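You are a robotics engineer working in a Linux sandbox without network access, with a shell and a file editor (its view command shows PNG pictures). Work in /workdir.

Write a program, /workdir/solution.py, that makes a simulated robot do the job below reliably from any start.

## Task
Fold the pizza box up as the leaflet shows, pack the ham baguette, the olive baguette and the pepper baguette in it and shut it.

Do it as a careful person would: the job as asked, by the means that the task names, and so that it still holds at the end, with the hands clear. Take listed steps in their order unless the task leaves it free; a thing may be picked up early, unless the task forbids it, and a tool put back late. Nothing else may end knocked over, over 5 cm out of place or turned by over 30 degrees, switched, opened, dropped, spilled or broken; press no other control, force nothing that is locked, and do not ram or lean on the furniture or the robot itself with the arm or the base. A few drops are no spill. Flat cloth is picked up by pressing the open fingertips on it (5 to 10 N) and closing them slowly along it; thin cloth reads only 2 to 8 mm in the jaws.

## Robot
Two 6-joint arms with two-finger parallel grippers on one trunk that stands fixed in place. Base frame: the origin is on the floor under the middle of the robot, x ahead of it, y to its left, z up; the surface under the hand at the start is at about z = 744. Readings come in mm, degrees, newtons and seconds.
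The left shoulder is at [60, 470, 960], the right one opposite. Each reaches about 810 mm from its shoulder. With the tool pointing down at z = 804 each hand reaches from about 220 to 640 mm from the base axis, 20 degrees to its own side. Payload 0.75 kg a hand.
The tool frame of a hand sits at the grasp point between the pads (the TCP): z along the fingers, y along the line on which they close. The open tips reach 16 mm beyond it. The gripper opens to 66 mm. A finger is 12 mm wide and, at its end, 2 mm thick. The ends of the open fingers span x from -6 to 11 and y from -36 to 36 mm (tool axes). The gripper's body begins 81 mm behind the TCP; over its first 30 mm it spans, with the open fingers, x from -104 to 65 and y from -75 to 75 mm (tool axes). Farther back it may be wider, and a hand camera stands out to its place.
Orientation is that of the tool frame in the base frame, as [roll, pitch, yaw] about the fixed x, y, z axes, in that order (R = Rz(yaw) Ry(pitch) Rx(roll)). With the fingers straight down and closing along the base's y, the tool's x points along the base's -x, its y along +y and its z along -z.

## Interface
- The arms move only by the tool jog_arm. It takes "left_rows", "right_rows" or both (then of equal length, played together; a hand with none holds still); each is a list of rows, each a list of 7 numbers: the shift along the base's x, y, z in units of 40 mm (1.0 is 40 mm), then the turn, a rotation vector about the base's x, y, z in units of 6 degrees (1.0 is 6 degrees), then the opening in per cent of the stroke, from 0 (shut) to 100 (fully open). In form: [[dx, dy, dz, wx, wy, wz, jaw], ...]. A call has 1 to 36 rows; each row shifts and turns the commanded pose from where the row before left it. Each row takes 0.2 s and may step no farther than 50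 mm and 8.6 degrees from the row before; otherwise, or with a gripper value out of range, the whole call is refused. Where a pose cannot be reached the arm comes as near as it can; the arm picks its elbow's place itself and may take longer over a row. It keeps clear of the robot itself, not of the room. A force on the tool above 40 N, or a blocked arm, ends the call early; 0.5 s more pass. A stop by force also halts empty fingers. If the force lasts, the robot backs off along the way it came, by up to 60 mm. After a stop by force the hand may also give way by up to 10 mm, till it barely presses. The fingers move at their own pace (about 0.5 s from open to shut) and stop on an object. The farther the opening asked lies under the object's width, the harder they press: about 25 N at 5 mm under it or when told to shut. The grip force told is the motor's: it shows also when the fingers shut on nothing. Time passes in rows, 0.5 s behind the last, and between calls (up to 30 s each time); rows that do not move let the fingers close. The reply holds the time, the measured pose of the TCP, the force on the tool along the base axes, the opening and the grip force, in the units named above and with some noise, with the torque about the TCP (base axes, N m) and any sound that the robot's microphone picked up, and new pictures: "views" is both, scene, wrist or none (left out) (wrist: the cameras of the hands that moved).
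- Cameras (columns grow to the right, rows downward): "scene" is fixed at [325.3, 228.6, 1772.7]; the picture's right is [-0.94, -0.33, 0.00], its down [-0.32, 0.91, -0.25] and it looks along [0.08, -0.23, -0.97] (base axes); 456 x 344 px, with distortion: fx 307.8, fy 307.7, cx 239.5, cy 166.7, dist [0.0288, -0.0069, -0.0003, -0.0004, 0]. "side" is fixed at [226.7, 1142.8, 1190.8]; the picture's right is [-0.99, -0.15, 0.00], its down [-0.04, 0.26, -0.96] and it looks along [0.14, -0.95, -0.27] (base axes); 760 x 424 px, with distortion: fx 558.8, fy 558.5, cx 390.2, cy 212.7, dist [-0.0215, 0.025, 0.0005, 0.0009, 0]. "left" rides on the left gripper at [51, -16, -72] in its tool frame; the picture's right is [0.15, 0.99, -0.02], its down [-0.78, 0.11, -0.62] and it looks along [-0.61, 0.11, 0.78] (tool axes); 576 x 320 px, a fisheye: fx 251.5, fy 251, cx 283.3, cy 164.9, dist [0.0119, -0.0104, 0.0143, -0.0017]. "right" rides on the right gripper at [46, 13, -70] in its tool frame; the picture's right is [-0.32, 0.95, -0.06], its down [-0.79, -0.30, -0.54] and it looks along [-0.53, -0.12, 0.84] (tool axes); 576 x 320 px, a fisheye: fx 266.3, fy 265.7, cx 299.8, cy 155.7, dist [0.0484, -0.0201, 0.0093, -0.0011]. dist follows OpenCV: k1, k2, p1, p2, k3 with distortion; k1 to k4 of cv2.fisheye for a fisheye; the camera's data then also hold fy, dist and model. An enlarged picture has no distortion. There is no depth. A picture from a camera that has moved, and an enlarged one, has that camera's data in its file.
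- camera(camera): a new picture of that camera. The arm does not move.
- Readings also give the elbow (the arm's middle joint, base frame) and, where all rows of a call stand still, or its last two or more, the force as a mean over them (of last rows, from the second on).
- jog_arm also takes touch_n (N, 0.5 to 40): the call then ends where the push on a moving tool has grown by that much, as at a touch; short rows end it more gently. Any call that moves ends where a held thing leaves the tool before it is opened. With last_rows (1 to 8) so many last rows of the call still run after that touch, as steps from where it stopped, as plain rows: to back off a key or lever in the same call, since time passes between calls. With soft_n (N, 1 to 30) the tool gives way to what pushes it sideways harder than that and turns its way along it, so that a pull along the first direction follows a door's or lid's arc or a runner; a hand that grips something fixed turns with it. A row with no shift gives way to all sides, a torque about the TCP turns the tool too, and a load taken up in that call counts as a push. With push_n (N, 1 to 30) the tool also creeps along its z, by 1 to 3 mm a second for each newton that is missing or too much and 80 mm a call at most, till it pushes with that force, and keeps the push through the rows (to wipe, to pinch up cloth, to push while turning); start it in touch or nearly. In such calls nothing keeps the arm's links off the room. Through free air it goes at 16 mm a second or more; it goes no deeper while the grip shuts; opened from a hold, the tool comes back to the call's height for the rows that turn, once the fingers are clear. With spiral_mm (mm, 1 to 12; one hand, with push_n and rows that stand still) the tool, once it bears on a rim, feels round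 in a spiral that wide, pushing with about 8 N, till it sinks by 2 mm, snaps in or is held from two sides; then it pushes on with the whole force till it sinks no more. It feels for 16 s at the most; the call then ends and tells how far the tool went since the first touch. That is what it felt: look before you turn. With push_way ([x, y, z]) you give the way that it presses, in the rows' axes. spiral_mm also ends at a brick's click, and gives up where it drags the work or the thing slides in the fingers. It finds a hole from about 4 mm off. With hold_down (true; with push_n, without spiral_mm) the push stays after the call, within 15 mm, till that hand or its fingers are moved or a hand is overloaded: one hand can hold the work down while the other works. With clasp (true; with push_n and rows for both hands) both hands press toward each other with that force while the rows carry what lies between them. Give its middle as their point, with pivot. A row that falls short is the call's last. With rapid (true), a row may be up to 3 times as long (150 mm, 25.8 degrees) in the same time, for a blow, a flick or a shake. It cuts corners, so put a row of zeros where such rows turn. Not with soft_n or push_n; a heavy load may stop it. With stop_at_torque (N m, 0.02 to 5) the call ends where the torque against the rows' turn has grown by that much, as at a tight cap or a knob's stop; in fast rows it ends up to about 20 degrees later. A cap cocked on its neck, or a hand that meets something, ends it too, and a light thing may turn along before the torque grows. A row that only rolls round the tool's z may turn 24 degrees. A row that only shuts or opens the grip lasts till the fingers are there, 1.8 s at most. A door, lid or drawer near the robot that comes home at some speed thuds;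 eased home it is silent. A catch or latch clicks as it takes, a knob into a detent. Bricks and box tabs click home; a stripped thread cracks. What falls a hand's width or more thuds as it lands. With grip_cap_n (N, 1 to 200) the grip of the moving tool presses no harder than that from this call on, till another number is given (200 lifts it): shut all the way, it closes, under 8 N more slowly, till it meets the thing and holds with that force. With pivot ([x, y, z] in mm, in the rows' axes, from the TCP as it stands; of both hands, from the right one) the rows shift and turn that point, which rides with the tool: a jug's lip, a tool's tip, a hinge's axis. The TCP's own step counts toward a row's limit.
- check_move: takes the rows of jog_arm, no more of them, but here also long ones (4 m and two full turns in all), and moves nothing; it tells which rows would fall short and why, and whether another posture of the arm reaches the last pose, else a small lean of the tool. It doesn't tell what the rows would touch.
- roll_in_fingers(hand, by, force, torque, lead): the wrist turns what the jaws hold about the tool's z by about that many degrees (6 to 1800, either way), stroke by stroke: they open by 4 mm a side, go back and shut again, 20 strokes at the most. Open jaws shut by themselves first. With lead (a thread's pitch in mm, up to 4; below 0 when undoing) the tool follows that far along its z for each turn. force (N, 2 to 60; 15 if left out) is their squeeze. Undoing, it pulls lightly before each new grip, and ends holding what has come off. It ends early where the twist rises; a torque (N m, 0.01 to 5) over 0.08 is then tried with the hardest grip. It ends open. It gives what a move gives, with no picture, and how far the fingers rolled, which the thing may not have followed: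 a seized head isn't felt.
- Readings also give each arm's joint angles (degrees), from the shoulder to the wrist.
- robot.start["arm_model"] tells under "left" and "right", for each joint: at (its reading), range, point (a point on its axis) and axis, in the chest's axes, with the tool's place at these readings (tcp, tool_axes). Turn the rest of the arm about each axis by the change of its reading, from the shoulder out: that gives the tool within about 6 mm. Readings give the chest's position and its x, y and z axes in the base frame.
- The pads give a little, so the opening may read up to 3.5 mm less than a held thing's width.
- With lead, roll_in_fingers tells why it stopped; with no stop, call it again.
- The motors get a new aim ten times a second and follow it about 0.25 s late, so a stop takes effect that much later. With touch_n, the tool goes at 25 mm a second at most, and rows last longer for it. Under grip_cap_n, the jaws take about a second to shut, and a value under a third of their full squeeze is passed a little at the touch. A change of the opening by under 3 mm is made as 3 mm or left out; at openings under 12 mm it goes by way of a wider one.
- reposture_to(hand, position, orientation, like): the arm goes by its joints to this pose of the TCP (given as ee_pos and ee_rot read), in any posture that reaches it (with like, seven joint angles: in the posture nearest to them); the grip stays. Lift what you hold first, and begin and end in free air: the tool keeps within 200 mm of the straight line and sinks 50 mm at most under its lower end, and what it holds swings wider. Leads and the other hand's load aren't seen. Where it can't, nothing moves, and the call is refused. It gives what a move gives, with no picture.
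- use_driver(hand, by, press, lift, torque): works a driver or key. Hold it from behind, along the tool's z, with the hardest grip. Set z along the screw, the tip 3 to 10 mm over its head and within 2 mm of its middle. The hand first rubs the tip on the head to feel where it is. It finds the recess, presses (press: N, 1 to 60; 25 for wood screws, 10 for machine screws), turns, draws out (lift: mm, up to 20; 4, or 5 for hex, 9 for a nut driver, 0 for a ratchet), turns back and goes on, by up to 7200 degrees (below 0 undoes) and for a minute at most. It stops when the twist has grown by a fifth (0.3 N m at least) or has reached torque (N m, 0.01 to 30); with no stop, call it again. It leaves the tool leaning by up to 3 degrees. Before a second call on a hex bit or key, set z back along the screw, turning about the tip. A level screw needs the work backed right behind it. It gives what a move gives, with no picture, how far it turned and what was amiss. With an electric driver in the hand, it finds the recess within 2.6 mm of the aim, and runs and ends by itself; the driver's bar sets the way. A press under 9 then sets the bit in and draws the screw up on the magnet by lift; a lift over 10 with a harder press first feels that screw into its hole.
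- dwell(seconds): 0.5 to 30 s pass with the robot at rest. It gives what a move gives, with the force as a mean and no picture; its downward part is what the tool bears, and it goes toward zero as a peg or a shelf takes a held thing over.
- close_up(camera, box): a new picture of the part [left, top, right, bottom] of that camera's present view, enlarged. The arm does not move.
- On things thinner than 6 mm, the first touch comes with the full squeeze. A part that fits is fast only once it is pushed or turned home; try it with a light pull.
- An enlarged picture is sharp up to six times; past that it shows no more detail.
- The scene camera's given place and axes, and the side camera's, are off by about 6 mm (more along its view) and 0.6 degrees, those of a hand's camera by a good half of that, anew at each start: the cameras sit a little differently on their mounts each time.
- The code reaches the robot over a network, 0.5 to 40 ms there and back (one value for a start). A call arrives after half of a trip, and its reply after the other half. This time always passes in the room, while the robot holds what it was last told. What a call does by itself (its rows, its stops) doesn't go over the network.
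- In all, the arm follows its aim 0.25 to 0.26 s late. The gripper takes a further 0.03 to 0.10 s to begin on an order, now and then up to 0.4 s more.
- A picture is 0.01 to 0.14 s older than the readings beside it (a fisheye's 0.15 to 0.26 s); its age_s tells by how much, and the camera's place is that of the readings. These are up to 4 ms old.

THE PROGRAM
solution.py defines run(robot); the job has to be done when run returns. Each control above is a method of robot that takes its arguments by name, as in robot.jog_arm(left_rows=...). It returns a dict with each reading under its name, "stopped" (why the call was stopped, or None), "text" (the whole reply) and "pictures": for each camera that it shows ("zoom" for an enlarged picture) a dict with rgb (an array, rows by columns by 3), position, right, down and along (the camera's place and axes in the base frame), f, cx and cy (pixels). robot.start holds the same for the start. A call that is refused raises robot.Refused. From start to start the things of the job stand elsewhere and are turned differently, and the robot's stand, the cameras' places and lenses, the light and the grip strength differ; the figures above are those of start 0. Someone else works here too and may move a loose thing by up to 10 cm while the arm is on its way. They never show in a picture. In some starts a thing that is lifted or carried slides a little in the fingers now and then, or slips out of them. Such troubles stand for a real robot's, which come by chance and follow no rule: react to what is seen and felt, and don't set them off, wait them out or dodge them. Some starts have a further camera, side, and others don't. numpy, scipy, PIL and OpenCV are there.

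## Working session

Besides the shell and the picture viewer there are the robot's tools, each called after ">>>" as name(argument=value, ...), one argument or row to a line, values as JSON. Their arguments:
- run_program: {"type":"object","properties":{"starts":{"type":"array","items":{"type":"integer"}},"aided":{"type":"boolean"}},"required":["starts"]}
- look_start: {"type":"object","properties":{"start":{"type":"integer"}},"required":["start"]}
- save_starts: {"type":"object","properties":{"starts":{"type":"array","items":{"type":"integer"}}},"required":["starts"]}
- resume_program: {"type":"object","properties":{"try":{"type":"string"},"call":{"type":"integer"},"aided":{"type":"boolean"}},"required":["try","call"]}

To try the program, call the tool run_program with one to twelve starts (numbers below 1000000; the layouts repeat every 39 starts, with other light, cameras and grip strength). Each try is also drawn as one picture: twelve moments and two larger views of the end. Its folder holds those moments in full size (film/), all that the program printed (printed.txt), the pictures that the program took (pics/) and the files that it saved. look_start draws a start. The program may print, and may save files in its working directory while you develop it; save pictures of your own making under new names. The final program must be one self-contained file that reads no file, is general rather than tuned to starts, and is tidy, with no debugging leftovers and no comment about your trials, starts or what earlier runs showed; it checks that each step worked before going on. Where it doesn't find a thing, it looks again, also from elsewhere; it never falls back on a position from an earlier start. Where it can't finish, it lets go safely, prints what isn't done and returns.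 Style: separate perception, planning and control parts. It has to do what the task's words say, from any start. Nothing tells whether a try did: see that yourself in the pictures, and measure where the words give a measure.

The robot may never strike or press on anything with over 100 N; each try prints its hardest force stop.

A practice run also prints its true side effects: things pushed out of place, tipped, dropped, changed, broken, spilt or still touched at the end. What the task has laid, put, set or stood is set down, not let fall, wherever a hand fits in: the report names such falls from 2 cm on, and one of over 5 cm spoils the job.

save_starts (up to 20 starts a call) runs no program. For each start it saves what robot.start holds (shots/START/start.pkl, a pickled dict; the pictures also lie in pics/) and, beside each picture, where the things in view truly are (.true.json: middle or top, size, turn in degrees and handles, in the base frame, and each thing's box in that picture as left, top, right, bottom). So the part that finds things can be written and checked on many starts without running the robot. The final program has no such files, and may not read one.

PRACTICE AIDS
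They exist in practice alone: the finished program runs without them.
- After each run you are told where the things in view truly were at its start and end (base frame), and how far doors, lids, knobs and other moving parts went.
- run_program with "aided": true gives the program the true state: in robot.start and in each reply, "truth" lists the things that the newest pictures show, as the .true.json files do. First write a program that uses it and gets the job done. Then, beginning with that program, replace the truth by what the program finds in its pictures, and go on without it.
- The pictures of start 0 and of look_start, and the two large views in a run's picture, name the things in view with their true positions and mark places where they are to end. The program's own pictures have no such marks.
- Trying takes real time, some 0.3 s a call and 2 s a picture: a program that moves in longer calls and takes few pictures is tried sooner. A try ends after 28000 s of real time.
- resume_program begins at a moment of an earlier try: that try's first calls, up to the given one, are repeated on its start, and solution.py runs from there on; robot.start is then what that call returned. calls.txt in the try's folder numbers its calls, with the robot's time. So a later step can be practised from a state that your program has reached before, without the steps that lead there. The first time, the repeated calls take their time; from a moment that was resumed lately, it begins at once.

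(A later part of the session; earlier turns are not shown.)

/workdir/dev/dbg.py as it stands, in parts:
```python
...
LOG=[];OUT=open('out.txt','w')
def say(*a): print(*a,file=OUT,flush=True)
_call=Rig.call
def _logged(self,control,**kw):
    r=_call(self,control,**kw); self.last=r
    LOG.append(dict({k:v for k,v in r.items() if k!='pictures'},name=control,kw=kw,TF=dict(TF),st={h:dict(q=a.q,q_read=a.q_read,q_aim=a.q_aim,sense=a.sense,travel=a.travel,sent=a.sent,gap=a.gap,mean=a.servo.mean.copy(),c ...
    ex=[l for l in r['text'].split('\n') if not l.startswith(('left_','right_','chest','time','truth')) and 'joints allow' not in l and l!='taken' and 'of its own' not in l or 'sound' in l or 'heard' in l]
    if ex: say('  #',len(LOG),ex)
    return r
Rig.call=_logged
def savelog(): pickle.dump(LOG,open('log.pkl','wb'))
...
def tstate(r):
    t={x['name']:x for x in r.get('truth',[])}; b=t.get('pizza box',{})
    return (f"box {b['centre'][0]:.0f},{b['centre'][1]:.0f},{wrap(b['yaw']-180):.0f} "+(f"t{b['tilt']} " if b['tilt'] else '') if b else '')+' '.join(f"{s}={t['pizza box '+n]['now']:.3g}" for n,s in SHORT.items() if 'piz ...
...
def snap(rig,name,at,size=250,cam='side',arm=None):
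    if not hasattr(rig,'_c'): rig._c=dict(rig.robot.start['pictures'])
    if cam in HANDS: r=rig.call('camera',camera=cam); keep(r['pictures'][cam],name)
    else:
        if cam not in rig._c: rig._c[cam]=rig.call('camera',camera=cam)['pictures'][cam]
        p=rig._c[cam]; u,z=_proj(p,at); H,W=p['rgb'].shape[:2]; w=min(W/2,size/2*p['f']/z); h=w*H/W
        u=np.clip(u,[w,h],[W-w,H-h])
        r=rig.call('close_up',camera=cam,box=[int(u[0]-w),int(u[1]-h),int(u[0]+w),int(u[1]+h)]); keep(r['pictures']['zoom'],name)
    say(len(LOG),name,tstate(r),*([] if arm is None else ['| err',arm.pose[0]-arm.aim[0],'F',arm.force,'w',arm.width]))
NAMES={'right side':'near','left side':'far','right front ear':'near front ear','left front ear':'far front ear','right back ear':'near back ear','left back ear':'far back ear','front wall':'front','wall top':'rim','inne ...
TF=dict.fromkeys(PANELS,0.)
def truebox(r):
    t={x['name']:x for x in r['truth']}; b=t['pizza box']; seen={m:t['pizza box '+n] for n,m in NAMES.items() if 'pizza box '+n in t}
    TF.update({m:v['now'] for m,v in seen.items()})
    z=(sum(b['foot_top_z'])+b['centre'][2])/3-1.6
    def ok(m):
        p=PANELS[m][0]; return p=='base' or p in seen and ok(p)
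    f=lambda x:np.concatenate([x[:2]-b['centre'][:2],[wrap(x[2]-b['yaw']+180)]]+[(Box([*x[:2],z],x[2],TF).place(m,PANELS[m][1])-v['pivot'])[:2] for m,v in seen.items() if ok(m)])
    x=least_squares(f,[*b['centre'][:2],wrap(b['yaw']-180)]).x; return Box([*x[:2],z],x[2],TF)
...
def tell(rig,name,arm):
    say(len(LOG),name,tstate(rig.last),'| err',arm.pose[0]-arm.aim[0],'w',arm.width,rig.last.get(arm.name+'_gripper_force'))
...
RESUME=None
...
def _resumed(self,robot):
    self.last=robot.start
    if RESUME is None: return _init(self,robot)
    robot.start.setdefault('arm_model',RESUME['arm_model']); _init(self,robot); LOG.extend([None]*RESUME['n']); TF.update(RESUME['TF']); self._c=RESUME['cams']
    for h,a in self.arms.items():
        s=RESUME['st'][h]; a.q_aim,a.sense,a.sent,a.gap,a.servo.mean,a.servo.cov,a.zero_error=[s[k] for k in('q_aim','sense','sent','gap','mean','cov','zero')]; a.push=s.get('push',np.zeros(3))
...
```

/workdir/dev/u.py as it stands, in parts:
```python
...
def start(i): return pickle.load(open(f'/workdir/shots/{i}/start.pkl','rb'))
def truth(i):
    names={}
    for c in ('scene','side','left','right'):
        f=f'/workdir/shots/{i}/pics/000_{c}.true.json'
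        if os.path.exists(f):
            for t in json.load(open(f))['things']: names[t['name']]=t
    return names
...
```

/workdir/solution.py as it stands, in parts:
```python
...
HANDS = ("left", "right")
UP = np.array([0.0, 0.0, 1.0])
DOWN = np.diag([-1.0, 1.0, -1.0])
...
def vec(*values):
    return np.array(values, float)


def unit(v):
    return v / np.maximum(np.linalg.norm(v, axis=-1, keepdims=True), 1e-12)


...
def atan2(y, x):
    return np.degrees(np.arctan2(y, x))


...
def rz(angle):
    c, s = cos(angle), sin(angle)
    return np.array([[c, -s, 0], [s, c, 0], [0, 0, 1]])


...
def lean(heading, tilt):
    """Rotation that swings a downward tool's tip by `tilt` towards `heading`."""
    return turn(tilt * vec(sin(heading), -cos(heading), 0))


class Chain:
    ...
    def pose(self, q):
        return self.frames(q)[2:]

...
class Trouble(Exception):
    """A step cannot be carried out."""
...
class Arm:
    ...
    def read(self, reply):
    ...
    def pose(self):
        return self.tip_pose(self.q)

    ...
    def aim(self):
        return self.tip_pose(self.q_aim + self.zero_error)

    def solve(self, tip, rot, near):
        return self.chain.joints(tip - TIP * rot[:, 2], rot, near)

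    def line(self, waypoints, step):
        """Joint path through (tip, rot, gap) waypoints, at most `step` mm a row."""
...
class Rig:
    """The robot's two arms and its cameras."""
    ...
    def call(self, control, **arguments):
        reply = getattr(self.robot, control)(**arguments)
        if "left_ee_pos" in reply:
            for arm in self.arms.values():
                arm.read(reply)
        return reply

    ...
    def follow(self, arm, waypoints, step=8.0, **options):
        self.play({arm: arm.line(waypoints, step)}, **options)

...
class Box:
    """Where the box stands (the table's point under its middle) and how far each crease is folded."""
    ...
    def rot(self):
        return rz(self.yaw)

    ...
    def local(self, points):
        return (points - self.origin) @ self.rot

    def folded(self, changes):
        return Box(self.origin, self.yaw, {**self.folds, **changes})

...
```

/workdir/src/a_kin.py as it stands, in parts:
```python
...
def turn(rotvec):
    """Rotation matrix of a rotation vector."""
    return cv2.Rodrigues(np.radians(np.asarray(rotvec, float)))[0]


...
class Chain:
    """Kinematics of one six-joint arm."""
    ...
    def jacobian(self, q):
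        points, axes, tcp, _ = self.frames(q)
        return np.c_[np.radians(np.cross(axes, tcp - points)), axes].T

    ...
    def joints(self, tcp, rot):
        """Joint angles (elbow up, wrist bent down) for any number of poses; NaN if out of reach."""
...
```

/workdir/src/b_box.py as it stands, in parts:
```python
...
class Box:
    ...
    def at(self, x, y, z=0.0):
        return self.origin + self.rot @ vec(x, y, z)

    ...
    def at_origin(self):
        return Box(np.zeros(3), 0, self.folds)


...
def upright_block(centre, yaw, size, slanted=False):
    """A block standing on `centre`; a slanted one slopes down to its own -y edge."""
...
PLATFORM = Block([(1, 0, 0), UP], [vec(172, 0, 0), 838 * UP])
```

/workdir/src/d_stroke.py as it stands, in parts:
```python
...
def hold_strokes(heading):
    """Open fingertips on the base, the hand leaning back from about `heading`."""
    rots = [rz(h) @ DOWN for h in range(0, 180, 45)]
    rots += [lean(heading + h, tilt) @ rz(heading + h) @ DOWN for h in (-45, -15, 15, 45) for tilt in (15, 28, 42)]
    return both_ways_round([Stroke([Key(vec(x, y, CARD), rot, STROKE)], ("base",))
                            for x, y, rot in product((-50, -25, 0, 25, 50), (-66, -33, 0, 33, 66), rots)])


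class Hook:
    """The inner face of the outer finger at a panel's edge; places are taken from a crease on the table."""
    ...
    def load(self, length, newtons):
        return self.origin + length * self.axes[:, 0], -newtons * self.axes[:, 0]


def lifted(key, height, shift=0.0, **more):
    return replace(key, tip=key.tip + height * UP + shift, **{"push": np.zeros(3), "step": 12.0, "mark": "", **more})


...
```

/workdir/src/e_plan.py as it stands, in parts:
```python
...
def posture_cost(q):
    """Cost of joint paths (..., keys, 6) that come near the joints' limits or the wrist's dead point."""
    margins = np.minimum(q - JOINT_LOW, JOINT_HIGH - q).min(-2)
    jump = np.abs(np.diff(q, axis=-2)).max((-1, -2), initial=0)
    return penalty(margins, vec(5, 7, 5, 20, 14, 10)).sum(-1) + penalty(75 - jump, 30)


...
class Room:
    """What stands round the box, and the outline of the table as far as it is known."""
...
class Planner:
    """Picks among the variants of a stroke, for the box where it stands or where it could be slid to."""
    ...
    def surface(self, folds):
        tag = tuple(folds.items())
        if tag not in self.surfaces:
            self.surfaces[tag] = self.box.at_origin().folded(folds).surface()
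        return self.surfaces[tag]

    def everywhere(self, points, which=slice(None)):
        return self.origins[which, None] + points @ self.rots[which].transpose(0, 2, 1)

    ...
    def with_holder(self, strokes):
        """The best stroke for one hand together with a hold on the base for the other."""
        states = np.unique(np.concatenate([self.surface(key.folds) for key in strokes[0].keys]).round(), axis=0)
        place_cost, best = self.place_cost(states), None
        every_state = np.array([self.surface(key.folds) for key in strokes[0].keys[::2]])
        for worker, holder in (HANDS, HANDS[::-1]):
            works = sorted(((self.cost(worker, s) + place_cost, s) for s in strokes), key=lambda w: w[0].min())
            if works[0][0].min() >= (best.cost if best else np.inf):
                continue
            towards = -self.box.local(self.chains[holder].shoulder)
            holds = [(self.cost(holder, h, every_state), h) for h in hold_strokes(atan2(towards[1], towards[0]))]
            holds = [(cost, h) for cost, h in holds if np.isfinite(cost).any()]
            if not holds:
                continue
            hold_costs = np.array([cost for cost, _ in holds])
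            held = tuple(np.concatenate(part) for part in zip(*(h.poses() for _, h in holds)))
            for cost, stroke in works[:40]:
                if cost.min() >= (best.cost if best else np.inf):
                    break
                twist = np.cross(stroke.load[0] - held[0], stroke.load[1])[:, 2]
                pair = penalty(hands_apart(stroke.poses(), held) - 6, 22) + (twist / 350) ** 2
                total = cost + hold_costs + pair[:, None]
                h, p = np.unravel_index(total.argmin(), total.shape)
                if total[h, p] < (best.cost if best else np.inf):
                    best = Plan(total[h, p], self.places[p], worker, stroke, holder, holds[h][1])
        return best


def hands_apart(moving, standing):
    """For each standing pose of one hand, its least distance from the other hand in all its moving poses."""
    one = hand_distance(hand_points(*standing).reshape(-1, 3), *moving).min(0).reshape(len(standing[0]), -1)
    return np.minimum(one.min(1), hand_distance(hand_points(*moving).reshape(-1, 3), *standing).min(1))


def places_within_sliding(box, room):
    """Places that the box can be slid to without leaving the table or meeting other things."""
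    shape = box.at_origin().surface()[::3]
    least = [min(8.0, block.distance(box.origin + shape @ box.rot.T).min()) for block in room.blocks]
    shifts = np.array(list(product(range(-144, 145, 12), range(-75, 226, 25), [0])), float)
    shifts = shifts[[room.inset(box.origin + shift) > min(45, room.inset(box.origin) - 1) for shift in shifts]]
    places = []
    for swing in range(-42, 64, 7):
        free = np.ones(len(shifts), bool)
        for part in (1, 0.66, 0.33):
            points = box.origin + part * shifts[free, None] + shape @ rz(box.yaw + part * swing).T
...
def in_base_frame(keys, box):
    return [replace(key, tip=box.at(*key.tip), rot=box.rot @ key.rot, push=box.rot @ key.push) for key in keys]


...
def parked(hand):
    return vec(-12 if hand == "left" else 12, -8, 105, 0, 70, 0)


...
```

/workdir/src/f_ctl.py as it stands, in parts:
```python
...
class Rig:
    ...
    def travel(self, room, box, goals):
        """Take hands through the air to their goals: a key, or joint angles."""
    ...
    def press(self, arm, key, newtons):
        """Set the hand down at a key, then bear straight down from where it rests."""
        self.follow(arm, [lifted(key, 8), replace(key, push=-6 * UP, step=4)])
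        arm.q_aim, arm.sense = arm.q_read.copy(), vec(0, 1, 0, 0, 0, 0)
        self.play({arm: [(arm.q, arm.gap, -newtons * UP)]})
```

```bash
cd /workdir && cat > src/g_job.py <<'E'


# ======================================================================================
# The job
# ======================================================================================

HOLD = 22.0


class Job:
    def __init__(self, robot):
        self.rig = Rig(robot)
        self.box = self.room = None

    def let_go(self):
        pressing = [arm for arm in self.rig.arms.values() if arm.push.any()]
        if pressing:
            self.rig.play({arm: arm.line([lifted(arm.aim, 0), lifted(arm.aim, 45, step=15)]) for arm in pressing})

    def slide(self, goal):
        """Slide the box over the table under two fingertips."""
        stages = [Box(self.box.origin + t * (goal.origin - self.box.origin),
                      self.box.yaw + t * (goal.yaw - self.box.yaw), self.box.folds) for t in np.linspace(0, 1, 4)]
        hand, hold = Planner(self.rig.chains, self.room, self.box, stages).for_sliding()
        arm, keys = self.rig.arms[hand], [in_base_frame(hold.keys, stage)[0] for stage in stages]
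        self.let_go()
        self.rig.travel(self.room, self.box, {h: lifted(keys[0], 45) if h == hand else parked(h) for h in HANDS})
        self.rig.press(arm, keys[0], 16)
        pull = arm.push + 6 * unit(keys[-1].tip - keys[0].tip)
        keys = [lifted(key, arm.aim.tip[2] - key.tip[2], push=pull, step=5) for key in keys]
        self.rig.follow(arm, keys)
        self.box = goal
        self.let_go()
        self.look()

    def plan(self, strokes):
        """A plan for the strokes; the box is first slid elsewhere if they go much better there."""
        for good_enough in (3, 5, 8, np.inf):
            plan = Planner(self.rig.chains, self.room, self.box).with_holder(strokes)
            if plan and plan.cost < good_enough:
                break
            places = places_within_sliding(self.box, self.room)
            better = Planner(self.rig.chains, self.room, self.box, places).with_holder(strokes)
            if not better or good_enough == np.inf or plan and better.cost > plan.cost - 0.5:
                break
            self.slide(better.box)
        if not plan:
            raise Trouble("the hands find no room for the next fold")
        return plan

    def perform(self, plan):
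        worker, holder = self.rig.arms[plan.worker], self.rig.arms[plan.holder]
        hold, first = in_base_frame([plan.hold.keys[0], plan.stroke.keys[0]], self.box)
        self.let_go()
        self.rig.travel(self.room, self.box, {plan.holder: lifted(hold, 45), plan.worker: first})
        self.rig.press(holder, hold, HOLD)
        self.run_keys(worker, in_base_frame(plan.stroke.keys[1:], self.box), holder)

    def run_keys(self, worker, keys, holder):
        group, level = [], 0.0
        for key in keys:
            group.append(replace(key, tip=key.tip + level * UP))
            if key.mark or key is keys[-1]:
                self.rig.follow(worker, group, holder)
                group = []
                self.note(key, worker)
            if key.mark == "touch":
                level = worker.pose[0][2] - key.tip[2]
            if key.mark == "crease":
                self.rig.call("dwell", seconds=5)

    def fold(self, make_strokes, *arguments):
        self.perform(self.plan(make_strokes(self.box.at_origin(), *arguments)))
        self.look()
E
python3 - <<'E'
s=open('/workdir/src/e_plan.py').read()
s=s.replace('''        return best


def hands_apart''','''        return best

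    def for_sliding(self):
        """The hand and the hold on the base that suit all the places."""
        options = []
        for hand in HANDS:
            towards = -self.box.local(self.chains[hand].shoulder)
            for hold in hold_strokes(atan2(towards[1], towards[0])):
                key = hold.keys[0]
                q = self.chains[hand].solve(self.everywhere(key.tip[None])[:, 0], self.rots @ key.rot)
                cost = self.cost(hand, hold).max() + posture_cost(q) + 4 * key.rot[2, 2] + np.linalg.norm(key.tip) / 200
                options.append((cost, hand, hold))
        cost, hand, hold = min(options, key=lambda option: option[0])
        if not np.isfinite(cost):
            raise Trouble("no hand can slide the box")
        return hand, hold


def hands_apart''')
open('/workdir/src/e_plan.py','w').write(s)
s=open('/workdir/dev/dbg.py').read()
s=s.replace("pose=a.pose,aim=a.aim)","pose=a.pose,aim=(a.aim.tip,a.aim.rot))").replace("arm.aim[0]","arm.aim.tip")
s=s.replace("TF=dict(TF),","TF=dict(TF),extra=dict(EXTRA),").replace("LOG=[];","LOG=[];EXTRA={};")
s=s.replace("    r=_call(self,control,**kw); self.last=r\n","    r=_call(self,control,**kw); self.last=r\n    for t in r.get('truth',[]):\n        EXTRA[t['name']]=t\n        if t['name'][10:] in NAMES: TF[NAMES[t['name'][10:]]]=t['now']\n")
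s=s.replace("TF.update(RESUME['TF']);","TF.update(RESUME['TF']); EXTRA.update(RESUME['extra']);")
s+='''
import time
def trueroom(t,box):
    z=box.origin[2]; bl=[PLATFORM]; pts=[box.surface()[:,:2]]
    for n in('leaflet','baking tray'):
        if n in t:
            c=vec(*t[n]['centre'][:2],z); sz=vec(*t[n]['size']); sz[2]=max(sz[2],28)
            bl.append(upright_block(c,t[n]['yaw'],sz,n=='leaflet')); pts.append([(c+rz(t[n]['yaw'])@(sz*vec(a,b,0)))[:2] for a in(-.5,.5) for b in(-.5,.5)])
    return Room(bl,cv2.convexHull(np.concatenate(pts).astype('f4'))[:,0])
_wh=Planner.with_holder
def _wh2(self,strokes,*a,**k):
    t=time.process_time(); p=_wh(self,strokes,*a,**k)
    say(f' plan {strokes[0].touches[0]} P={len(self.places)} {time.process_time()-t:.1f}s',*([None] if p is None else [f'{p.cost:.1f}',p.box.origin[:2].round(),round(p.box.yaw),p.worker,f'sc{p.stroke.cost:.1f}',p.stroke.keys[1].tip[:2].round(),'hold',p.hold.keys[0].tip[:2],p.hold.keys[0].rot[:2,2]])); return p
Planner.with_holder=_wh2
SNAP=set()
def _note(self,key,arm):
    tell(self.rig,(key.mark or 'end')+f" t{self.rig.last.get('time',0):.0f}",arm)
    if key.mark in SNAP: snap(self.rig,key.mark,arm.pose[0],300)
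Job.note=_note
def truelook(self):
    self.box=truebox(self.rig.last); EXTRA['box']=(self.box.origin,self.box.yaw)
def aided(robot):
    job=Job(robot); rig=job.rig; L,R=rig.arms.values(); Job.look=truelook
    EXTRA.update({t['name']:t for t in robot.start['truth']})
    EXTRA.setdefault('leaflet',{'centre': [703.0, -77.0, 864.0], 'size': [420.0, 193.0, 265.0], 'yaw': -78.0})
    job.look(); EXTRA.setdefault('box0',EXTRA['box']); job.room=trueroom(EXTRA,Box(*EXTRA['box0']))
    if RESUME is None:
        R.zero_error=vec(1.97,.5,-.3,-5.24,-.8,4.6); L.zero_error=vec(-1.33,.25,-.5,4.6,.73,-.8)
        for p,pl in zip(([380,-200,900],[300,-330,850],[450,-300,900]),([380,200,900],[300,130,850],[450,150,900])):
            rig.play({R:R.line([Key(vec(*p),rz(40)@DOWN,66,step=35)]),L:L.line([Key(vec(*pl),lean(-55,10)@rz(-35)@DOWN,66,step=35)])},free=True)
    return job
'''
open('/workdir/dev/dbg.py','w').write(s)
E
cat > dev/dry.py <<'E'
# kinematic dry run of solution.py: catches reach errors and typos
import sys,os,pickle,numpy as np
from dev.u import start,truth
n=int(sys.argv[1]) if len(sys.argv)>1 else 12
os.makedirs(f'/tmp/dry/{n}',exist_ok=True); src=open('/workdir/solution.py').read(); os.chdir(f'/tmp/dry/{n}')
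exec(compile(src,'/workdir/solution.py','exec'))
T=[0]
class Fake:
    def __init__(s):
        s.start=start(n); t=truth(n)
        if os.path.exists('/workdir/dev/rooms.pkl'):
            for k,v in pickle.load(open('/workdir/dev/rooms.pkl','rb'))[n].items(): t.setdefault(k,v)
        s.start['truth']=list(t.values()) if RESUME is None else []
    def __getattr__(s,k):
        def f(**kw):
            T[0]+=kw.get('seconds',0)+(k=='jog_arm')*(.5+.2*len(kw.get('left_rows',kw.get('right_rows',[]))))
            return dict(text='',time=T[0],stopped=None,pictures=dict(s.start['pictures'],zoom=s.start['pictures']['scene']))
        return f
_play=Rig.play
def play(self,paths,**kw):
    kw.pop('free',None); _play(self,paths,**kw)
    for a in paths: a.q_read=a.q_aim.copy(); a.width=a.gap
Rig.play=play
MAX={}
_rk=Job.run_keys
def rk(self,w,keys,*a):
    _rk(self,w,keys,*a)
    for k in keys:
        for p,v in k.folds.items(): MAX[p]=max(MAX.get(p,0),v)
    self.box=self.box.folded({p:90 if p in('front','rim','inner') else .57*v for p,v in MAX.items()})
    if 'inner' in MAX: self.box=self.box.folded({p:89 for p in('far','near','far front ear','near front ear')})
Job.run_keys=rk; Job.note=lambda *a:None
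_tl=truelook
def truelook(self):
    if self.box is None:
        if RESUME is None: _tl(self)
        else: self.box=Box(*EXTRA['box'],TF)
def snap(*a,**k): pass
try: run(Fake()); print('dry ok',len(LOG),'calls',round(T[0]),'s')
finally: print(open('out.txt').read(),end='')
E
cat > dev/e9.py <<'E'
def run(robot):
    try:
        job=aided(robot); SNAP.update(('squeeze',))
        for s in('near','far'): job.fold(side_strokes,s)
        for s in('near','far'): job.fold(ear_strokes,s+' front ear')
        job.fold(front_strokes)
        for s in('near','far'): job.fold(ear_strokes,s+' back ear')
        job.fold(back_strokes)
    finally: savelog()
E
./mk dev/e9.py && time T=40 ./dry
```

```text
  # 60 ['']
  # 61 ['']
  # 62 ['']
  # 63 ['']
  # 64 ['']
  # 65 ['']
  # 66 ['']
  # 67 ['']
  # 68 ['']
  # 69 ['']
  # 70 ['']
  # 71 ['']
  # 72 ['']
 plan near back ear P=1 0.5s 0.4 [404. -27.] 10 right sc0.1 [-116. -124.] hold [25.  0.] [ 0.1 -0.5]
  # 73 ['']
  # 74 ['']
  # 75 ['']
  # 76 ['']
  # 77 ['']
  # 78 ['']
  # 79 ['']
  # 80 ['']
 plan far back ear P=1 0.4s 0.4 [404. -27.] 10 right sc0.1 [ 116. -124.] hold [-25.   0.] [-0.2 -0.4]
  # 81 ['']
  # 82 ['']
  # 83 ['']
  # 84 ['']
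  # 85 ['']
  # 86 ['']
  # 87 ['']
 plan lid P=1 0.3s 0.0 [404. -27.] 10 right sc0.0 [   2. -342.] hold [0. 0.] [-0.2 -0.4]
  # 88 ['']
  # 89 ['']
  # 90 ['']
  # 91 ['']
  # 92 ['']
  # 93 ['']
  # 94 ['']
  # 95 ['']
  # 96 ['']
real	0m23.934s
user	0m22.747s
sys	0m1.214s
```

```bash
cd /workdir && sed -i "s/if not l.startswith(('left_'/if l and not l.startswith(('left_'/" dev/dbg.py && ./mk dev/e9.py && time T=40 ./dry
```

```text
dry ok 96 calls 241 s
 plan near P=1 0.4s 5.0 [404. -52.] 3 right sc2.0 [-115.    2.] hold [50. 33.] [-0.2 -0.6]
 plan near P=269 3.6s 2.0 [428. -27.] 10 right sc0.0 [-117.    2.] hold [50.  0.] [-0.2 -0.6]
 plan near P=1 0.3s 0.9 [428. -27.] 10 right sc0.0 [-117.    2.] hold [25.  0.] [-0.2 -0.6]
 plan far P=1 0.0s None
 plan far P=277 2.7s 3.4 [344.  23.] 24 left sc0.0 [117.  37.] hold [-25.  33.] [0.2 0.1]
 plan far P=1 0.4s 1.3 [344.  23.] 24 left sc0.0 [117.  37.] hold [-25.  33.] [0.2 0.1]
 plan near front ear P=1 0.1s None
 plan near front ear P=192 5.2s 1.8 [380.  -2.] 10 left sc0.0 [-124.  126.] hold [25.  0.] [0.1 0.7]
 plan near front ear P=1 0.6s 0.2 [380.  -2.] 10 left sc0.0 [-124.  126.] hold [25.  0.] [-0.   0.5]
 plan far front ear P=1 1.5s 0.2 [380.  -2.] 10 left sc0.1 [124. 124.] hold [-25.  33.] [-0.   0.5]
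 plan front P=1 0.4s 3.9 [380.  -2.] 10 left sc0.5 [-13. 172.] hold [-25. -66.] [-0.   0.5]
 plan front P=284 2.2s 1.8 [404. -27.] 10 left sc0.5 [ 17. 172.] hold [ 25. -66.] [-0.   0.5]
 plan front P=1 0.5s 0.6 [404. -27.] 10 left sc0.5 [ 17. 172.] hold [ 25. -66.] [0.  0.7]
 plan near back ear P=1 0.4s 0.4 [404. -27.] 10 right sc0.1 [-116. -124.] hold [25.  0.] [ 0.1 -0.5]
 plan far back ear P=1 0.4s 0.4 [404. -27.] 10 right sc0.1 [ 116. -124.] hold [-25.   0.] [-0.2 -0.4]
 plan lid P=1 0.3s 0.0 [404. -27.] 10 right sc0.0 [   2. -342.] hold [0. 0.] [-0.2 -0.4]
real	0m24.186s
user	0m23.009s
sys	0m1.298s
```

```bash
cd /workdir && cat > dev/e9.py <<'E'
def need(job,p,a):
    say('== ',len(LOG),p,tstate(job.rig.last))
    if TF[p]<a: raise Trouble(p)
def run(robot):
    try:
        job=aided(robot); SNAP.update(('squeeze',))
        for s in('near','far'): job.fold(side_strokes,s); need(job,s,60)
        for s in('near','far'): job.fold(ear_strokes,s+' front ear'); need(job,s+' front ear',50)
        job.fold(front_strokes); snap(job.rig,'front',job.box.at(0,60,30),330)
    finally: savelog()
E
./mk dev/e9.py
```

```text
(no output)
```

>>> run_program(
  starts=[12],
  aided=true,
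)

```text
start 12: the program crashed; ended at 43 s after 16 calls; force stops 0; side effects: order box is still touched; picture: runs/023_start12/film.png
truly, at the start (base frame, mm): pizza box middle [404.0, -52.0, 733.0], turned -177.0 degrees; ham baguette middle [377.0, 336.0, 745.0], turned 61.0 degrees; pizza box inside top [404.0, -53.0, 734.0], turned -177.0 degrees; olive baguette middle [536.0, 302.0, 745.0], turned -81.0 degrees; pepper baguette middle [449.0, 300.0, 745.0], turned -126.0 degrees; pizza box right side middle [289.0, -58.0, 733.0], turned to 0.0 degrees (shut 90.0, open 0.0); pizza box right front ear middle [281.0, 64.0, 733.0], turned to -0.0 degrees (shut 90.0, open 0.0); pizza box right back ear middle [296.0, -178.0, 733.0], turned to 0.0 degrees (shut 90.0, open 0.0); baking tray middle [466.0, 314.0, 737.0], turned 85.0 degrees; pizza box front wall middle [397.0, 69.0, 733.0], turned to -0.0 degrees (shut 90.0, open 0.0); pizza box back wall middle [411.0, -172.0, 733.0], turned to -0.0 degrees (shut 90.0, open 0.0); pizza box wall top middle [395.0, 96.0, 733.0], turned to -0.0 degrees (shut 90.0, open 0.0); pizza box inner wall middle [394.0, 123.0, 733.0], turned to 0.0 degrees (shut 90.0, open 0.0); pizza box left side middle [519.0, -45.0, 733.0], turned to 0.0 degrees (shut 90.0, open 0.0); pizza box right lid wing middle [313.0, -297.0, 733.0], turned to 0.0 degrees (shut 90.0, open 0.0); pizza box left front ear middle [512.0, 78.0, 733.0], turned to -0.0 degrees (shut 90.0, open 0.0)
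truly, at the end (base frame, mm): pizza box middle [430.0, -35.0, 733.0], turned -176.0 degrees; ham baguette middle [377.0, 336.0, 745.0], turned 61.0 degrees; pizza box inside top [430.0, -37.0, 734.0], turned -176.0 degrees; olive baguette middle [536.0, 302.0, 745.0], turned -81.0 degrees; pepper baguette middle [449.0, 300.0, 745.0], turned -126.0 degrees; pizza box left side middle [545.0, -28.0, 733.0], turned to 0.0 degrees (shut 90.0, open 0.0); pizza box right side middle [314.0, -43.0, 733.0], turned to 0.0 degrees (shut 90.0, open 0.0); pizza box front wall middle [422.0, 85.0, 733.0], turned to 0.1 degrees (shut 90.0, open 0.0); pizza box back wall middle [438.0, -156.0, 733.0], turned to 0.0 degrees (shut 90.0, open 0.0); pizza box right back ear middle [323.0, -163.0, 733.0], turned to 0.0 degrees (shut 90.0, open 0.0); pizza box wall top middle [420.0, 112.0, 733.0], turned to -0.0 degrees (shut 90.0, open 0.0); pizza box left front ear middle [537.0, 94.0, 733.0], turned to 0.1 degrees (shut 90.0, open 0.0); pizza box left back ear middle [553.0, -148.0, 733.0], turned to 0.0 degrees (shut 90.0, open 0.0); pizza box inner wall middle [418.0, 139.0, 733.0], turned to -0.0 degrees (shut 90.0, open 0.0); pizza box right front ear middle [306.0, 79.0, 733.0], turned to 0.0 degrees (shut 90.0, open 0.0); pizza box right lid wing middle [340.0, -281.0, 733.0], turned to 0.0 degrees (shut 90.0, open 0.0)
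truly, parts that move: pizza box right side turns from 90 (shut) to 0 (open) degrees: 0 at the start, 0 to 1 on the way, 0 at the end; pizza box right front ear turns from 90 (shut) to 0 (open) degrees: -0 at the start, -0 to -0 on the way, 0 at the end; pizza box right back ear turns from 90 (shut) to 0 (open) degrees: 0 at the start, 0 to 0 on the way, 0 at the end; pizza box front wall turns from 90 (shut) to 0 (open) degrees: -0 at the start, -0 to 0.1 on the way, 0.1 at the end; pizza box back wall turns from 90 (shut) to 0 (open) degrees: -0 at the start, -0 to -0 on the way, 0 at the end; pizza box wall top turns from 90 (shut) to 0 (open) degrees: -0 at the start, -0 to -0 on the way, -0 at the end; pizza box inner wall turns from 90 (shut) to 0 (open) degrees: 0 at the start, 0 to 0 on the way, -0 at the end; pizza box left side turns from 90 (shut) to 0 (open) degrees: 0 at the start, 0 to 0 on the way, 0 at the end
Traceback (most recent call last):
  File "solution.py", line 1058, in run
    for s in('near','far'): job.fold(side_strokes,s); need(job,s,60)
                                                      ~~~~^^^^^^^^^^
  File "solution.py", line 1054, in need
    if TF[p]<a: raise Trouble(p)
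                ^^^^^^^^^^^^^^^^
<run_path>.Trouble: near
```

```bash
cd /workdir && ./last 2 600
```

```text
runs/023_start12
 plan near P=1 0.4s 5 [404. -52.] 3 right sc2 [-115. 2.] hold [50. 33.] [-0.2 -0.6]
 plan near P=269 3.4s 2 [428. -27.] 10 right sc0 [-117. 2.] hold [50. 0.] [-0.2 -0.6]
 plan near P=1 0.3s 1.3 [426. -31.] 4 right sc0 [-117. -33.] hold [25. 0.] [-0.1 -0.7]
12 touch t26 box 427,-35,4 | err [0.8 0.5 0.5] w 66 0.0
13 caught t31 box 427,-35,4 Rs=1 | err [ 0.9 -1.4 -1.4] w 66 0.5
14 crease t35 box 430,-35,4 | err [ 4.1 -2.9 -2.3] w 26.1 0.1
16 end t43 box 430,-35,4 | err [0.8 0.4 0.1] w 26.1 0.0
== 16 near box 430,-35,4 
                                                      ~~~~^^^^^^^^^^
  File "solution.py", line 1054, in need
    if TF[p]<a: raise Trouble(p)
                ^^^^^^^^^^^^^^^^
<run_path>.Trouble: nearls: cannot access 'runs/023_start12/s_**.png': No such file or directory
Traceback (most recent call last):
  File "/workdir/mont.py", line 14, in <module>
    mont(sys.argv[4:],sys.argv[1],int(sys.argv[2]),int(sys.argv[3]))
    ~~~~^^^^^^^^^^^^^^^^^^^^^^^^^^^^^^^^^^^^^^^^^^^^^^^^^^^^^^^^^^^^
  File "/workdir/mont.py", line 9, in mont
    h=max(i.shape[0] for i in ims)
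ValueError: max() iterable argument is empty
```

```bash
cd /workdir && cat runs/023_start12/calls.txt | cut -c1-80 && ls runs/023_start12/film && python3 - <<'E'
import pickle,numpy as np
np.set_printoptions(precision=1,suppress=True,linewidth=170)
for r,rng in(('023',range(9,14)),('020',range(37,46))):
    L=pickle.load(open(f'/workdir/runs/{r}_start12/log.pkl','rb'))
    for i in rng:
        e=L[i]
        if 'right_contact_force' in e: print(r,i+1,e['right_contact_force'],e['left_contact_force'],e['st']['right']['pose'][0],e['st']['left']['pose'][0],e['st']['right']['sense'])
E
for r in 015 016 017 018 019; do echo $r; tr -s ' ' < runs/${r}_start12/out.txt | cut -c1-100 | sed -n 1,14p; done
```

```text
1 2.0 s jog_arm
2 3.7 s jog_arm
3 5.3 s jog_arm
4 12.0 s jog_arm
5 13.5 s jog_arm
6 14.2 s jog_arm
7 16.4 s jog_arm
8 17.8 s jog_arm
9 21.7 s jog_arm
10 23.2 s jog_arm
11 24.0 s jog_arm
12 25.9 s jog_arm
13 30.7 s jog_arm
14 34.7 s jog_arm
15 40.2 s dwell
16 42.6 s jog_arm
00_0s.png
01_5s.png
02_5s.png
03_12s.png
04_18s.png
05_18s.png
06_23s.png
07_23s.png
08_31s.png
09_40s.png
10_40s.png
11_43s.png
023 10 [6.2, 11.3, -5.6] [-12.2, 12.0, 15.5] [310.9 -71.9 786.4] [451.8 -34.  741.1] [ 1. -1.  1. -1. -1. -1.]
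023 11 [6.3, 11.6, -5.6] [-11.9, 10.7, 22.9] [310.9 -71.9 786.4] [452.2 -34.  740.5] [ 1. -1.  1. -1. -1. -1.]
023 12 [-6.4, -7.0, 13.3] [-11.2, 11.1, 22.8] [311.8 -71.2 745. ] [452.3 -34.1 740.5] [-1.  1. -1. -1. -1.  1.]
023 13 [-14.5, -19.5, 3.7] [-2.0, 12.1, 24.1] [321.8 -80.4 746.8] [452.2 -34.1 740.2] [-1.  1. -1.  1.  1.  1.]
023 14 [-7.6, -12.7, 4.4] [10.7, -3.2, 20.7] [376.1 -78.5 762. ] [453.2 -34.2 740.3] [-1.  1. -1. -1. -1. -1.]
020 38 [-1.9, -3.2, 9.6] [-2.4, 5.0, 22.7] [306.2 -81.  743.1] [463.2  10.3 738.9] [0. 1. 0. 0. 0. 0.]
020 39 [-15.2, -15.3, 10.1] [8.1, 3.3, 22.9] [312.1 -81.3 742.7] [463.2  10.2 738.7] [-1.  1. -1.  1. -1. -1.]
020 40 [-13.0, -13.7, 6.7] [6.9, 1.6, 23.0] [312.8 -81.4 743.4] [463.2  10.2 738.8] [ 1.  1. -1. -1.  1.  1.]
020 41 [-12.5, -15.7, 5.7] [7.3, 1.2, 22.8] [313.6 -81.8 744.2] [463.2  10.2 738.8] [ 1.  1. -1. -1.  1.  1.]
020 42 [-10.7, -18.4, 3.4] [6.4, 1.9, 24.6] [316.  -85.6 744.2] [463.1  10.2 738.8] [ 1.  1. -1.  1.  1.  1.]
020 43 [-13.1, -19.9, 4.8] [6.6, 1.4, 22.9] [317.  -89.8 743.9] [463.1  10.2 738.8] [-1.  1. -1.  1.  1.  1.]
020 45 [4.2, 15.3, -8.0] [-5.7, 7.1, 21.8] [314.2 -87.5 748.3] [463.2  10.3 739. ] [ 1. -1.  1. -1. -1.  1.]
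020 46 [-6.2, -4.1, -9.9] [1.8, 4.4, 20.4] [315.6 -87.9 751.8] [463.5  10.2 738.7] [-1. -1. -1. -1.  1. -1.]
015
[ 0.2 -0.5 -3.5 0.5 0.3 -0.1 0. 0. ] [381.7 99.3 917.3]
10.947464227676392
 # 5 ["left hand out of reach, approached as far as the arm can: row 13 (row 13: the arm can't take 
016
True [-8.6 47.4 7.4]
15 L box [396.0, -51.0, 733.0] -175.0 t0 | err [-0.3 0. -0.8] w 39.6 0.3
18 0.0 box [396.0, -51.0, 733.0] -175.0 t0 | err [-3. 2. 2.9] w 65.3 0.0
 F [-11.5 -9.4 13. ]
19 5.0 box [396.0, -51.0, 733.0] -175.0 t0 | err [-1.8 -0.7 -1.1] w 66.0 0.1
 F [ 3.2 8.4 -8.4]
20 10.0 box [396.0, -51.0, 733.0] -175.0 t0 Rs=2 | err [-1.9 -1.6 -2.3] w 66.0 0.0
 F [-3. -1.4 -9.3]
21 t10 box [396.0, -51.0, 733.0] -175.0 t0 Rs=2
23 off box [396.0, -51.0, 733.0] -175.0 t0 Rs=1 | err [-1.4 0.9 -0.6] w 66.0 0.1
1.3
26 1.3 box [397.0, -51.0, 733.0] -175.0 t0 Rs=1 | err [-2.4 2.2 1.8] w 65.7 0.0
 F [-9.8 -9.4 9.3]
27 10.65 box [397.0, -51.0, 733.0] -175.0 t0 Rs=3 | err [-1.5 -1.1 -2.5] w 66.0 0.2
017
True [-40.1 -36.9 8.3]
14 L box 407,-91,5 | err [ 0.3 -0.4 -0.4] w 65.7 0.0
lean 15 z -0.0
24 138 box 407,-91,5 | err [ 3.5 -2. -0.1] w 66.0 0.1
25 133 box 407,-92,5 | err [ 6.7 -2.5 -0.3] w 66.0 0.5
26 128 box 405,-94,4 | err [ 8.8 -5.6 -0.1] w 66.0 0.3
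27 123 box 403,-95,4 | err [11.2 -7. -0.2] w 66.0 0.2
28 w15 box 403,-95,4 
30 off box 403,-95,4 | err [ 3.2 -3.1 1.1] w 66.0 0.0
018
True [-39.6 -37.8 8.2]
15 L box 401,-99,5 | err [ 0.2 0. -0.4] w 65.7 0.1
lean 8 z 0.4
25 up box 400,-100,5 Ls=9.4 | err [ 6.4 -0.7 1.6] w 66.0 0.5
27 off box 400,-100,5 | err [2.1 1. 0.4] w 66.0 0.1
lean 22 z 0.5
36 138 box 400,-100,5 | err [ 2.1 -0.6 0.2] w 66.0 0.1
37 133 box 400,-100,5 | err [ 5.6 -0.1 0.5] w 66.0 0.0
38 128 box 399,-102,4 Ls=2.3 | err [ 9. -1.9 1.6] w 66.0 0.4
39 123 box 397,-103,4 Ls=3.1 | err [10.9 -4.2 2.3] w 66.0 0.2
40 w22 box 397,-103,4 Ls=3.1
41 lean box 396,-103,3 | err [10.8 -4.4 -0.1] w 66.0 0.4
43 t20 box 395,-105,2 | err [ 4.3 -0.1 1.6] F [19.8 5.4 -8.7] w 66.0
44 back box 395,-105,2 | err [ 2. -0.1 0.7] w 66.0 0.1
019
 # 15 ['left hand out of reach, approached as far as the arm can: row 1 (row 1: joint 2 at its end (
```

```bash
cd /workdir && cat > dev/forces.py <<'E'
import sys,pickle,glob
exec(''.join(open(f).read() for f in sorted(glob.glob('/workdir/src/[a-f]_*.py'))))
np.set_printoptions(precision=2,suppress=True,linewidth=170)
L=pickle.load(open(glob.glob(f'/workdir/runs/{sys.argv[1]}*/log.pkl')[0],'rb')); h=sys.argv[2]; c=Chain([60,470 if h=='left' else -470,960])
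for i in range(int(sys.argv[3])-1,int(sys.argv[4])):
    e=L[i]; s=e['st'][h]
    if h+'_contact_force' not in e: continue
    q=s['q_read']; J=c.jacobian(q); t=np.degrees(J[:3].T@vec(*e[h+'_contact_force']))/1000+J[3:].T@vec(*e[h+'_wrist_torque'])
    qc=c.joints(s['sent'][0]+s['mean'][:3],s['sent'][1]@turn(s['mean'][3:6]))
    print(i+1,'tau',t,'FF',-np.degrees(J[:3].T@s['push'])/1000,'cmd-q',qc-q)
E
./py dev/forces.py 023 right 9 14 | tr -s ' '; ./py dev/forces.py 020 right 37 46 | tr -s ' '; ./py dev/forces.py 017 right 22 27 | tr -s ' '
```

```text
9 tau [ 0.39 0.73 -3.75 -0.21 -2.06 0.11] FF [-0. -0. -0. -0. -0. -0.] cmd-q [ 0.23 -2.5 0.28 -0.12 -0.28 -0.41]
10 tau [ 0.23 0.72 -3.42 -0.23 -1.84 0.11] FF [-0. -0. -0. -0. -0. -0.] cmd-q [ 0.2 -2.43 0.16 0.08 -0.26 -0.23]
11 tau [ 0.27 0.7 -3.51 -0.23 -1.89 0.09] FF [-0. -0. -0. -0. -0. -0.] cmd-q [ 0.2 -2.43 0.16 0.08 -0.26 -0.23]
12 tau [ 0.62 -3.69 1.16 0.28 1.49 -0.03] FF [-0. -2.28 -1.2 -0.17 -0.09 0. ] cmd-q [-0.04 0.33 -0.54 -0.3 -0.11 0.72]
13 tau [ 0.94 2.98 6.52 1.87 4.2 -0.18] FF [4.84 0.24 1.41 2.21 1.16 0. ] cmd-q [-1.11 -0.56 -0.83 -1.05 0.04 0.94]
14 tau [-1.17 0.87 4.32 0.61 3.29 0.08] FF [ 1.46 -1.54 -0.16 0.37 0.48 0. ] cmd-q [-0.07 -0.29 -0.81 -0.05 -0.06 -0.21]Traceback (most recent call last):
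  File "/workdir/dev/forces.py", line 10, in <module>
    print(i+1,'tau',t,'FF',-np.degrees(J[:3].T@s['push'])/1000,'cmd-q',qc-q)
                                               ~^^^^^^^^
KeyError: 'push'
Traceback (most recent call last):
  File "/workdir/dev/forces.py", line 10, in <module>
    print(i+1,'tau',t,'FF',-np.degrees(J[:3].T@s['push'])/1000,'cmd-q',qc-q)
                                               ~^^^^^^^^
KeyError: 'push'
```

```bash
cd /workdir && sed -i "s/'FF',-np.degrees(J\[:3\].T@s\['push'\])\/1000,/'F',e[h+'_contact_force'],/" dev/forces.py; ./py dev/forces.py 020 right 37 46 | tr -s ' '; ./py dev/forces.py 017 right 22 27 | tr -s ' '; ./py dev/forces.py 018 right 22 25 | tr -s ' '; sed -n 8,30p dev/e6.py
```

```text
37 tau [-0.06 -2.05 3.58 0.35 2.68 -0.09] F [-7.5, -11.7, 12.2] cmd-q [-0. 0.18 -0.68 -0.45 -0.76 0.71]
38 tau [ 0.03 -3.48 -0.61 -0.1 0.44 -0.08] F [-1.9, -3.2, 9.6] cmd-q [-0.02 0.2 -0.22 0.19 0.11 0.06]
39 tau [ 2.06 -0.4 6.26 1.1 2.91 -0.08] F [-15.2, -15.3, 10.1] cmd-q [-1.07 -0.01 -1.03 -0.2 -0.36 -0.33]
40 tau [1.53 0.48 5.58 1.64 2.84 0.07] F [-13.0, -13.7, 6.7] cmd-q [-0.55 -0.09 -1.33 -1.08 0.69 -0.06]
41 tau [0.86 1.21 5.91 1.9 3.44 0.08] F [-12.5, -15.7, 5.7] cmd-q [-0.55 -0.2 -1.22 -1.23 0.42 -0.1 ]
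42 tau [-0.27 2.63 6.18 1.34 3.73 -0.08] F [-10.7, -18.4, 3.4] cmd-q [-0.49 -0.4 -1.18 -0.83 0.33 0.49]
43 tau [ 0.3 2.47 6.46 1.33 4.23 -0.13] F [-13.1, -19.9, 4.8] cmd-q [-0.79 -0.51 -1.12 -0.8 0.28 0.87]
45 tau [ 1.99 0.63 -3.47 0.17 -3.23 -0.04] F [4.2, 15.3, -8.0] cmd-q [ 0.09 -3.09 0.12 -0.7 -0.14 0.54]
46 tau [ 1.54 5.31 3.22 1.78 -0.34 -0.02] F [-6.2, -4.1, -9.9] cmd-q [-0.8 -3.81 -0.93 -1.25 0.39 -0.1 ]
22 tau [ 1.32 -2.13 1.75 0.14 3.42 0.05] F [-13.3, -6.1, 9.2] cmd-q [-0.04 -0.22 0.11 0.39 -0.94 -0.43]
23 tau [ 1.26 -3.49 0.58 0.34 2.57 -0.03] F [-12.4, -5.0, 10.2] cmd-q [ 0.02 0.38 -0.05 -0.27 -0.05 0.02]
24 tau [-3.16 -3.11 -6.08 0.66 -4.57 -0.13] F [22.4, 7.5, -2.5] cmd-q [ 0.5 -2.24 0.39 -0.06 0.13 0.32]
25 tau [-4.18 -2.65 -7.24 0.59 -5.86 -0.18] F [28.4, 9.1, -5.5] cmd-q [ 0.62 -2.31 0.64 0.07 0.57 0.54]
26 tau [-5.16 -1.74 -6.81 0.12 -5.88 -0.11] F [28.4, 7.0, -6.9] cmd-q [ 0.93 -2.21 0.61 0.29 0.6 0.56]
27 tau [-5.49 -2.52 -7.84 0.24 -6.35 -0.14] F [30.8, 7.7, -6.4] cmd-q [ 1.12 -2.43 1.13 0.48 0.42 0.54]
22 tau [ 2.28 -1.5 3.48 -0.58 3.88 -0.05] F [-18.0, -6.6, 9.6] cmd-q [-0.06 -0.15 -0.27 0.37 -0.61 -0.18]
23 tau [ 1.72 -0.72 2.78 -0.51 2.58 -0.06] F [-14.2, -4.8, 6.1] cmd-q [-0.01 -0.23 -0.15 0.12 0.01 -0.02]
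24 tau [-3.22 -0.37 -5.61 0.9 -4.32 -0.12] F [22.7, 6.9, -7.6] cmd-q [ 0.37 -3.01 1.28 0.23 0.06 -0.14]
25 tau [-3.8 1.27 -4.9 0.57 -4.84 -0.08] F [22.7, 6.2, -10.8] cmd-q [ 0.4 -2.96 0.63 -0.13 0.92 0.49]
        rig.go(L,W(-40,-35,20),lean(-62,28)@rz(-62)@DOWN,66,step=15,free=True)
        say(rig.touch_down(L,25),B.T@(L.pose[0]-o)); rig.bear(L,8); rig.go(L,L.aim[0]+vec(-12,-55,0),step=3); rig.bear(L,22); tell(rig,'L',L)
        at=W(125,-70,10)
        def pose(x,z,ln):
            Rt=B@lean(180,ln)@lean(90,38)@rz(90)@DOWN
            return W(x,-75,z)+Rt[:,1]*33-Rt[:,0]*6*np.sign(-Rt[2,0]),Rt,66
        def down(ln,N):
            rig.follow(R,[pose(148,30,ln)],step=15,free=True); rig.follow(R,[pose(148,8,ln)],free=True)
            rig.touch_down(R,15); z=R.pose[0][2]-pose(0,0,ln)[0][2]; rig.bear(R,N); say('lean',ln,'z',z.round(1)); return z
        def wedge(ln,N):
            z=down(ln,N)
            for x in(138,133,128,123):
                rig.follow(R,[pose(x,z,ln)],step=2); tell(rig,x,R)
            snap(rig,f'w{ln}',at,150); return z
        def off():
            rig.go(R,R.aim[0]+B@vec(22,0,0),step=3); R.push[:]=0; rig.go(R,R.aim[0]+20*UP); tell(rig,'off',R)
        done=False
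        for ln in():
            o,yaw=tbox(rig); B=rz(yaw); z=wedge(ln,8)
            if ang(rig,'Ls')>2: done=True; break
            off()
        if not done:
          for ln in(22,15):
```

```bash
cd /workdir && cat > dev/e10.py <<'E'
def run(robot):
    try:
        job=aided(robot); rig=job.rig; L,R=rig.arms.values()
        hook=Hook(job.box.at_origin(),'near',35,-1)
        def go(*ks): rig.follow(R,in_base_frame(list(ks),job.box),L)
        def st():
            t,r=R.pose; c=(job.box.local(t-r@vec(6*hook.way*fl,-33*fl,0))-hook.origin)@hook.axes
            return f'({c[0]-48:.1f},{c[2]-z:.1f}){TF["near"]:.1f}'
        fl=1 if (job.box.rot@hook.key(0,0,20,0).rot)[:,0]@R.aim.rot[:,0]>0 else -1
        def K(*a,**k):
            key=hook.key(*a,**k); return replace(key,rot=key.rot@rz(90-90*fl))
        z=-1.6
        for al,mode,H,reset in((6,'lift',13,1),(12,'lift',13,1),(20,'lift',13,1),(20,'lift',13,0),(12,'lift',13,0),(6,'roll',13,1),(12,'roll',13,1),(20,'roll',13,1),(20,'roll',13,0),(12,'sink',13,1)):
            job.look()
            if reset and TF['near']>.2: go(K(38,8,12,0),K(38,1.6,12,0,push=(0,-6),step=4),K(38,9,12,0))
            ps=15*(mode=='roll'); z=-1.6
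            go(K(57,8,al,0,ps),K(57,z,al,0,ps,push=(0,-5),step=3)); o=[st()]
            z=(job.box.local(R.pose[0]-R.pose[1]@vec(0,-33*fl,0)))[2]-1.6
            go(K(47+3*(ps>0),z,al,0,ps,push=(H,-3-12*(mode=='sink')),step=2)); o.append(st())
            if mode!='roll':
                for h in(1,2.5,4,6,8): go(K(47,z+h,al,0,push=(H,h*.4),step=1)); o.append(st())
            else:
                for sg,p,x in((8,15,49.5),(16,15,49),(25,15,48.5),(35,15,48),(35,-2,45)): go(K(x,z,al,sg,p,push=(H,-2),step=3)); o.append(st())
            k=R.aim; rig.follow(R,[lifted(k,0,job.box.rot@hook.axes[:,0]*12,step=4)],L); go(K(58,10,12,0))
            say(al,mode,H,reset,*o,'off',TF['near'],tstate(rig.last)[:14])
    finally: savelog()
E
RES=023:11 ./mk dev/e10.py && T=3 ./dry | cut -c1-150
```

```text
  File "/workdir/solution.py", line 800, in line
    raise Trouble(f"the {self.name} hand cannot reach {np.round(key.tip)}")
Trouble: the right hand cannot reach [321. -77. 738.]
```

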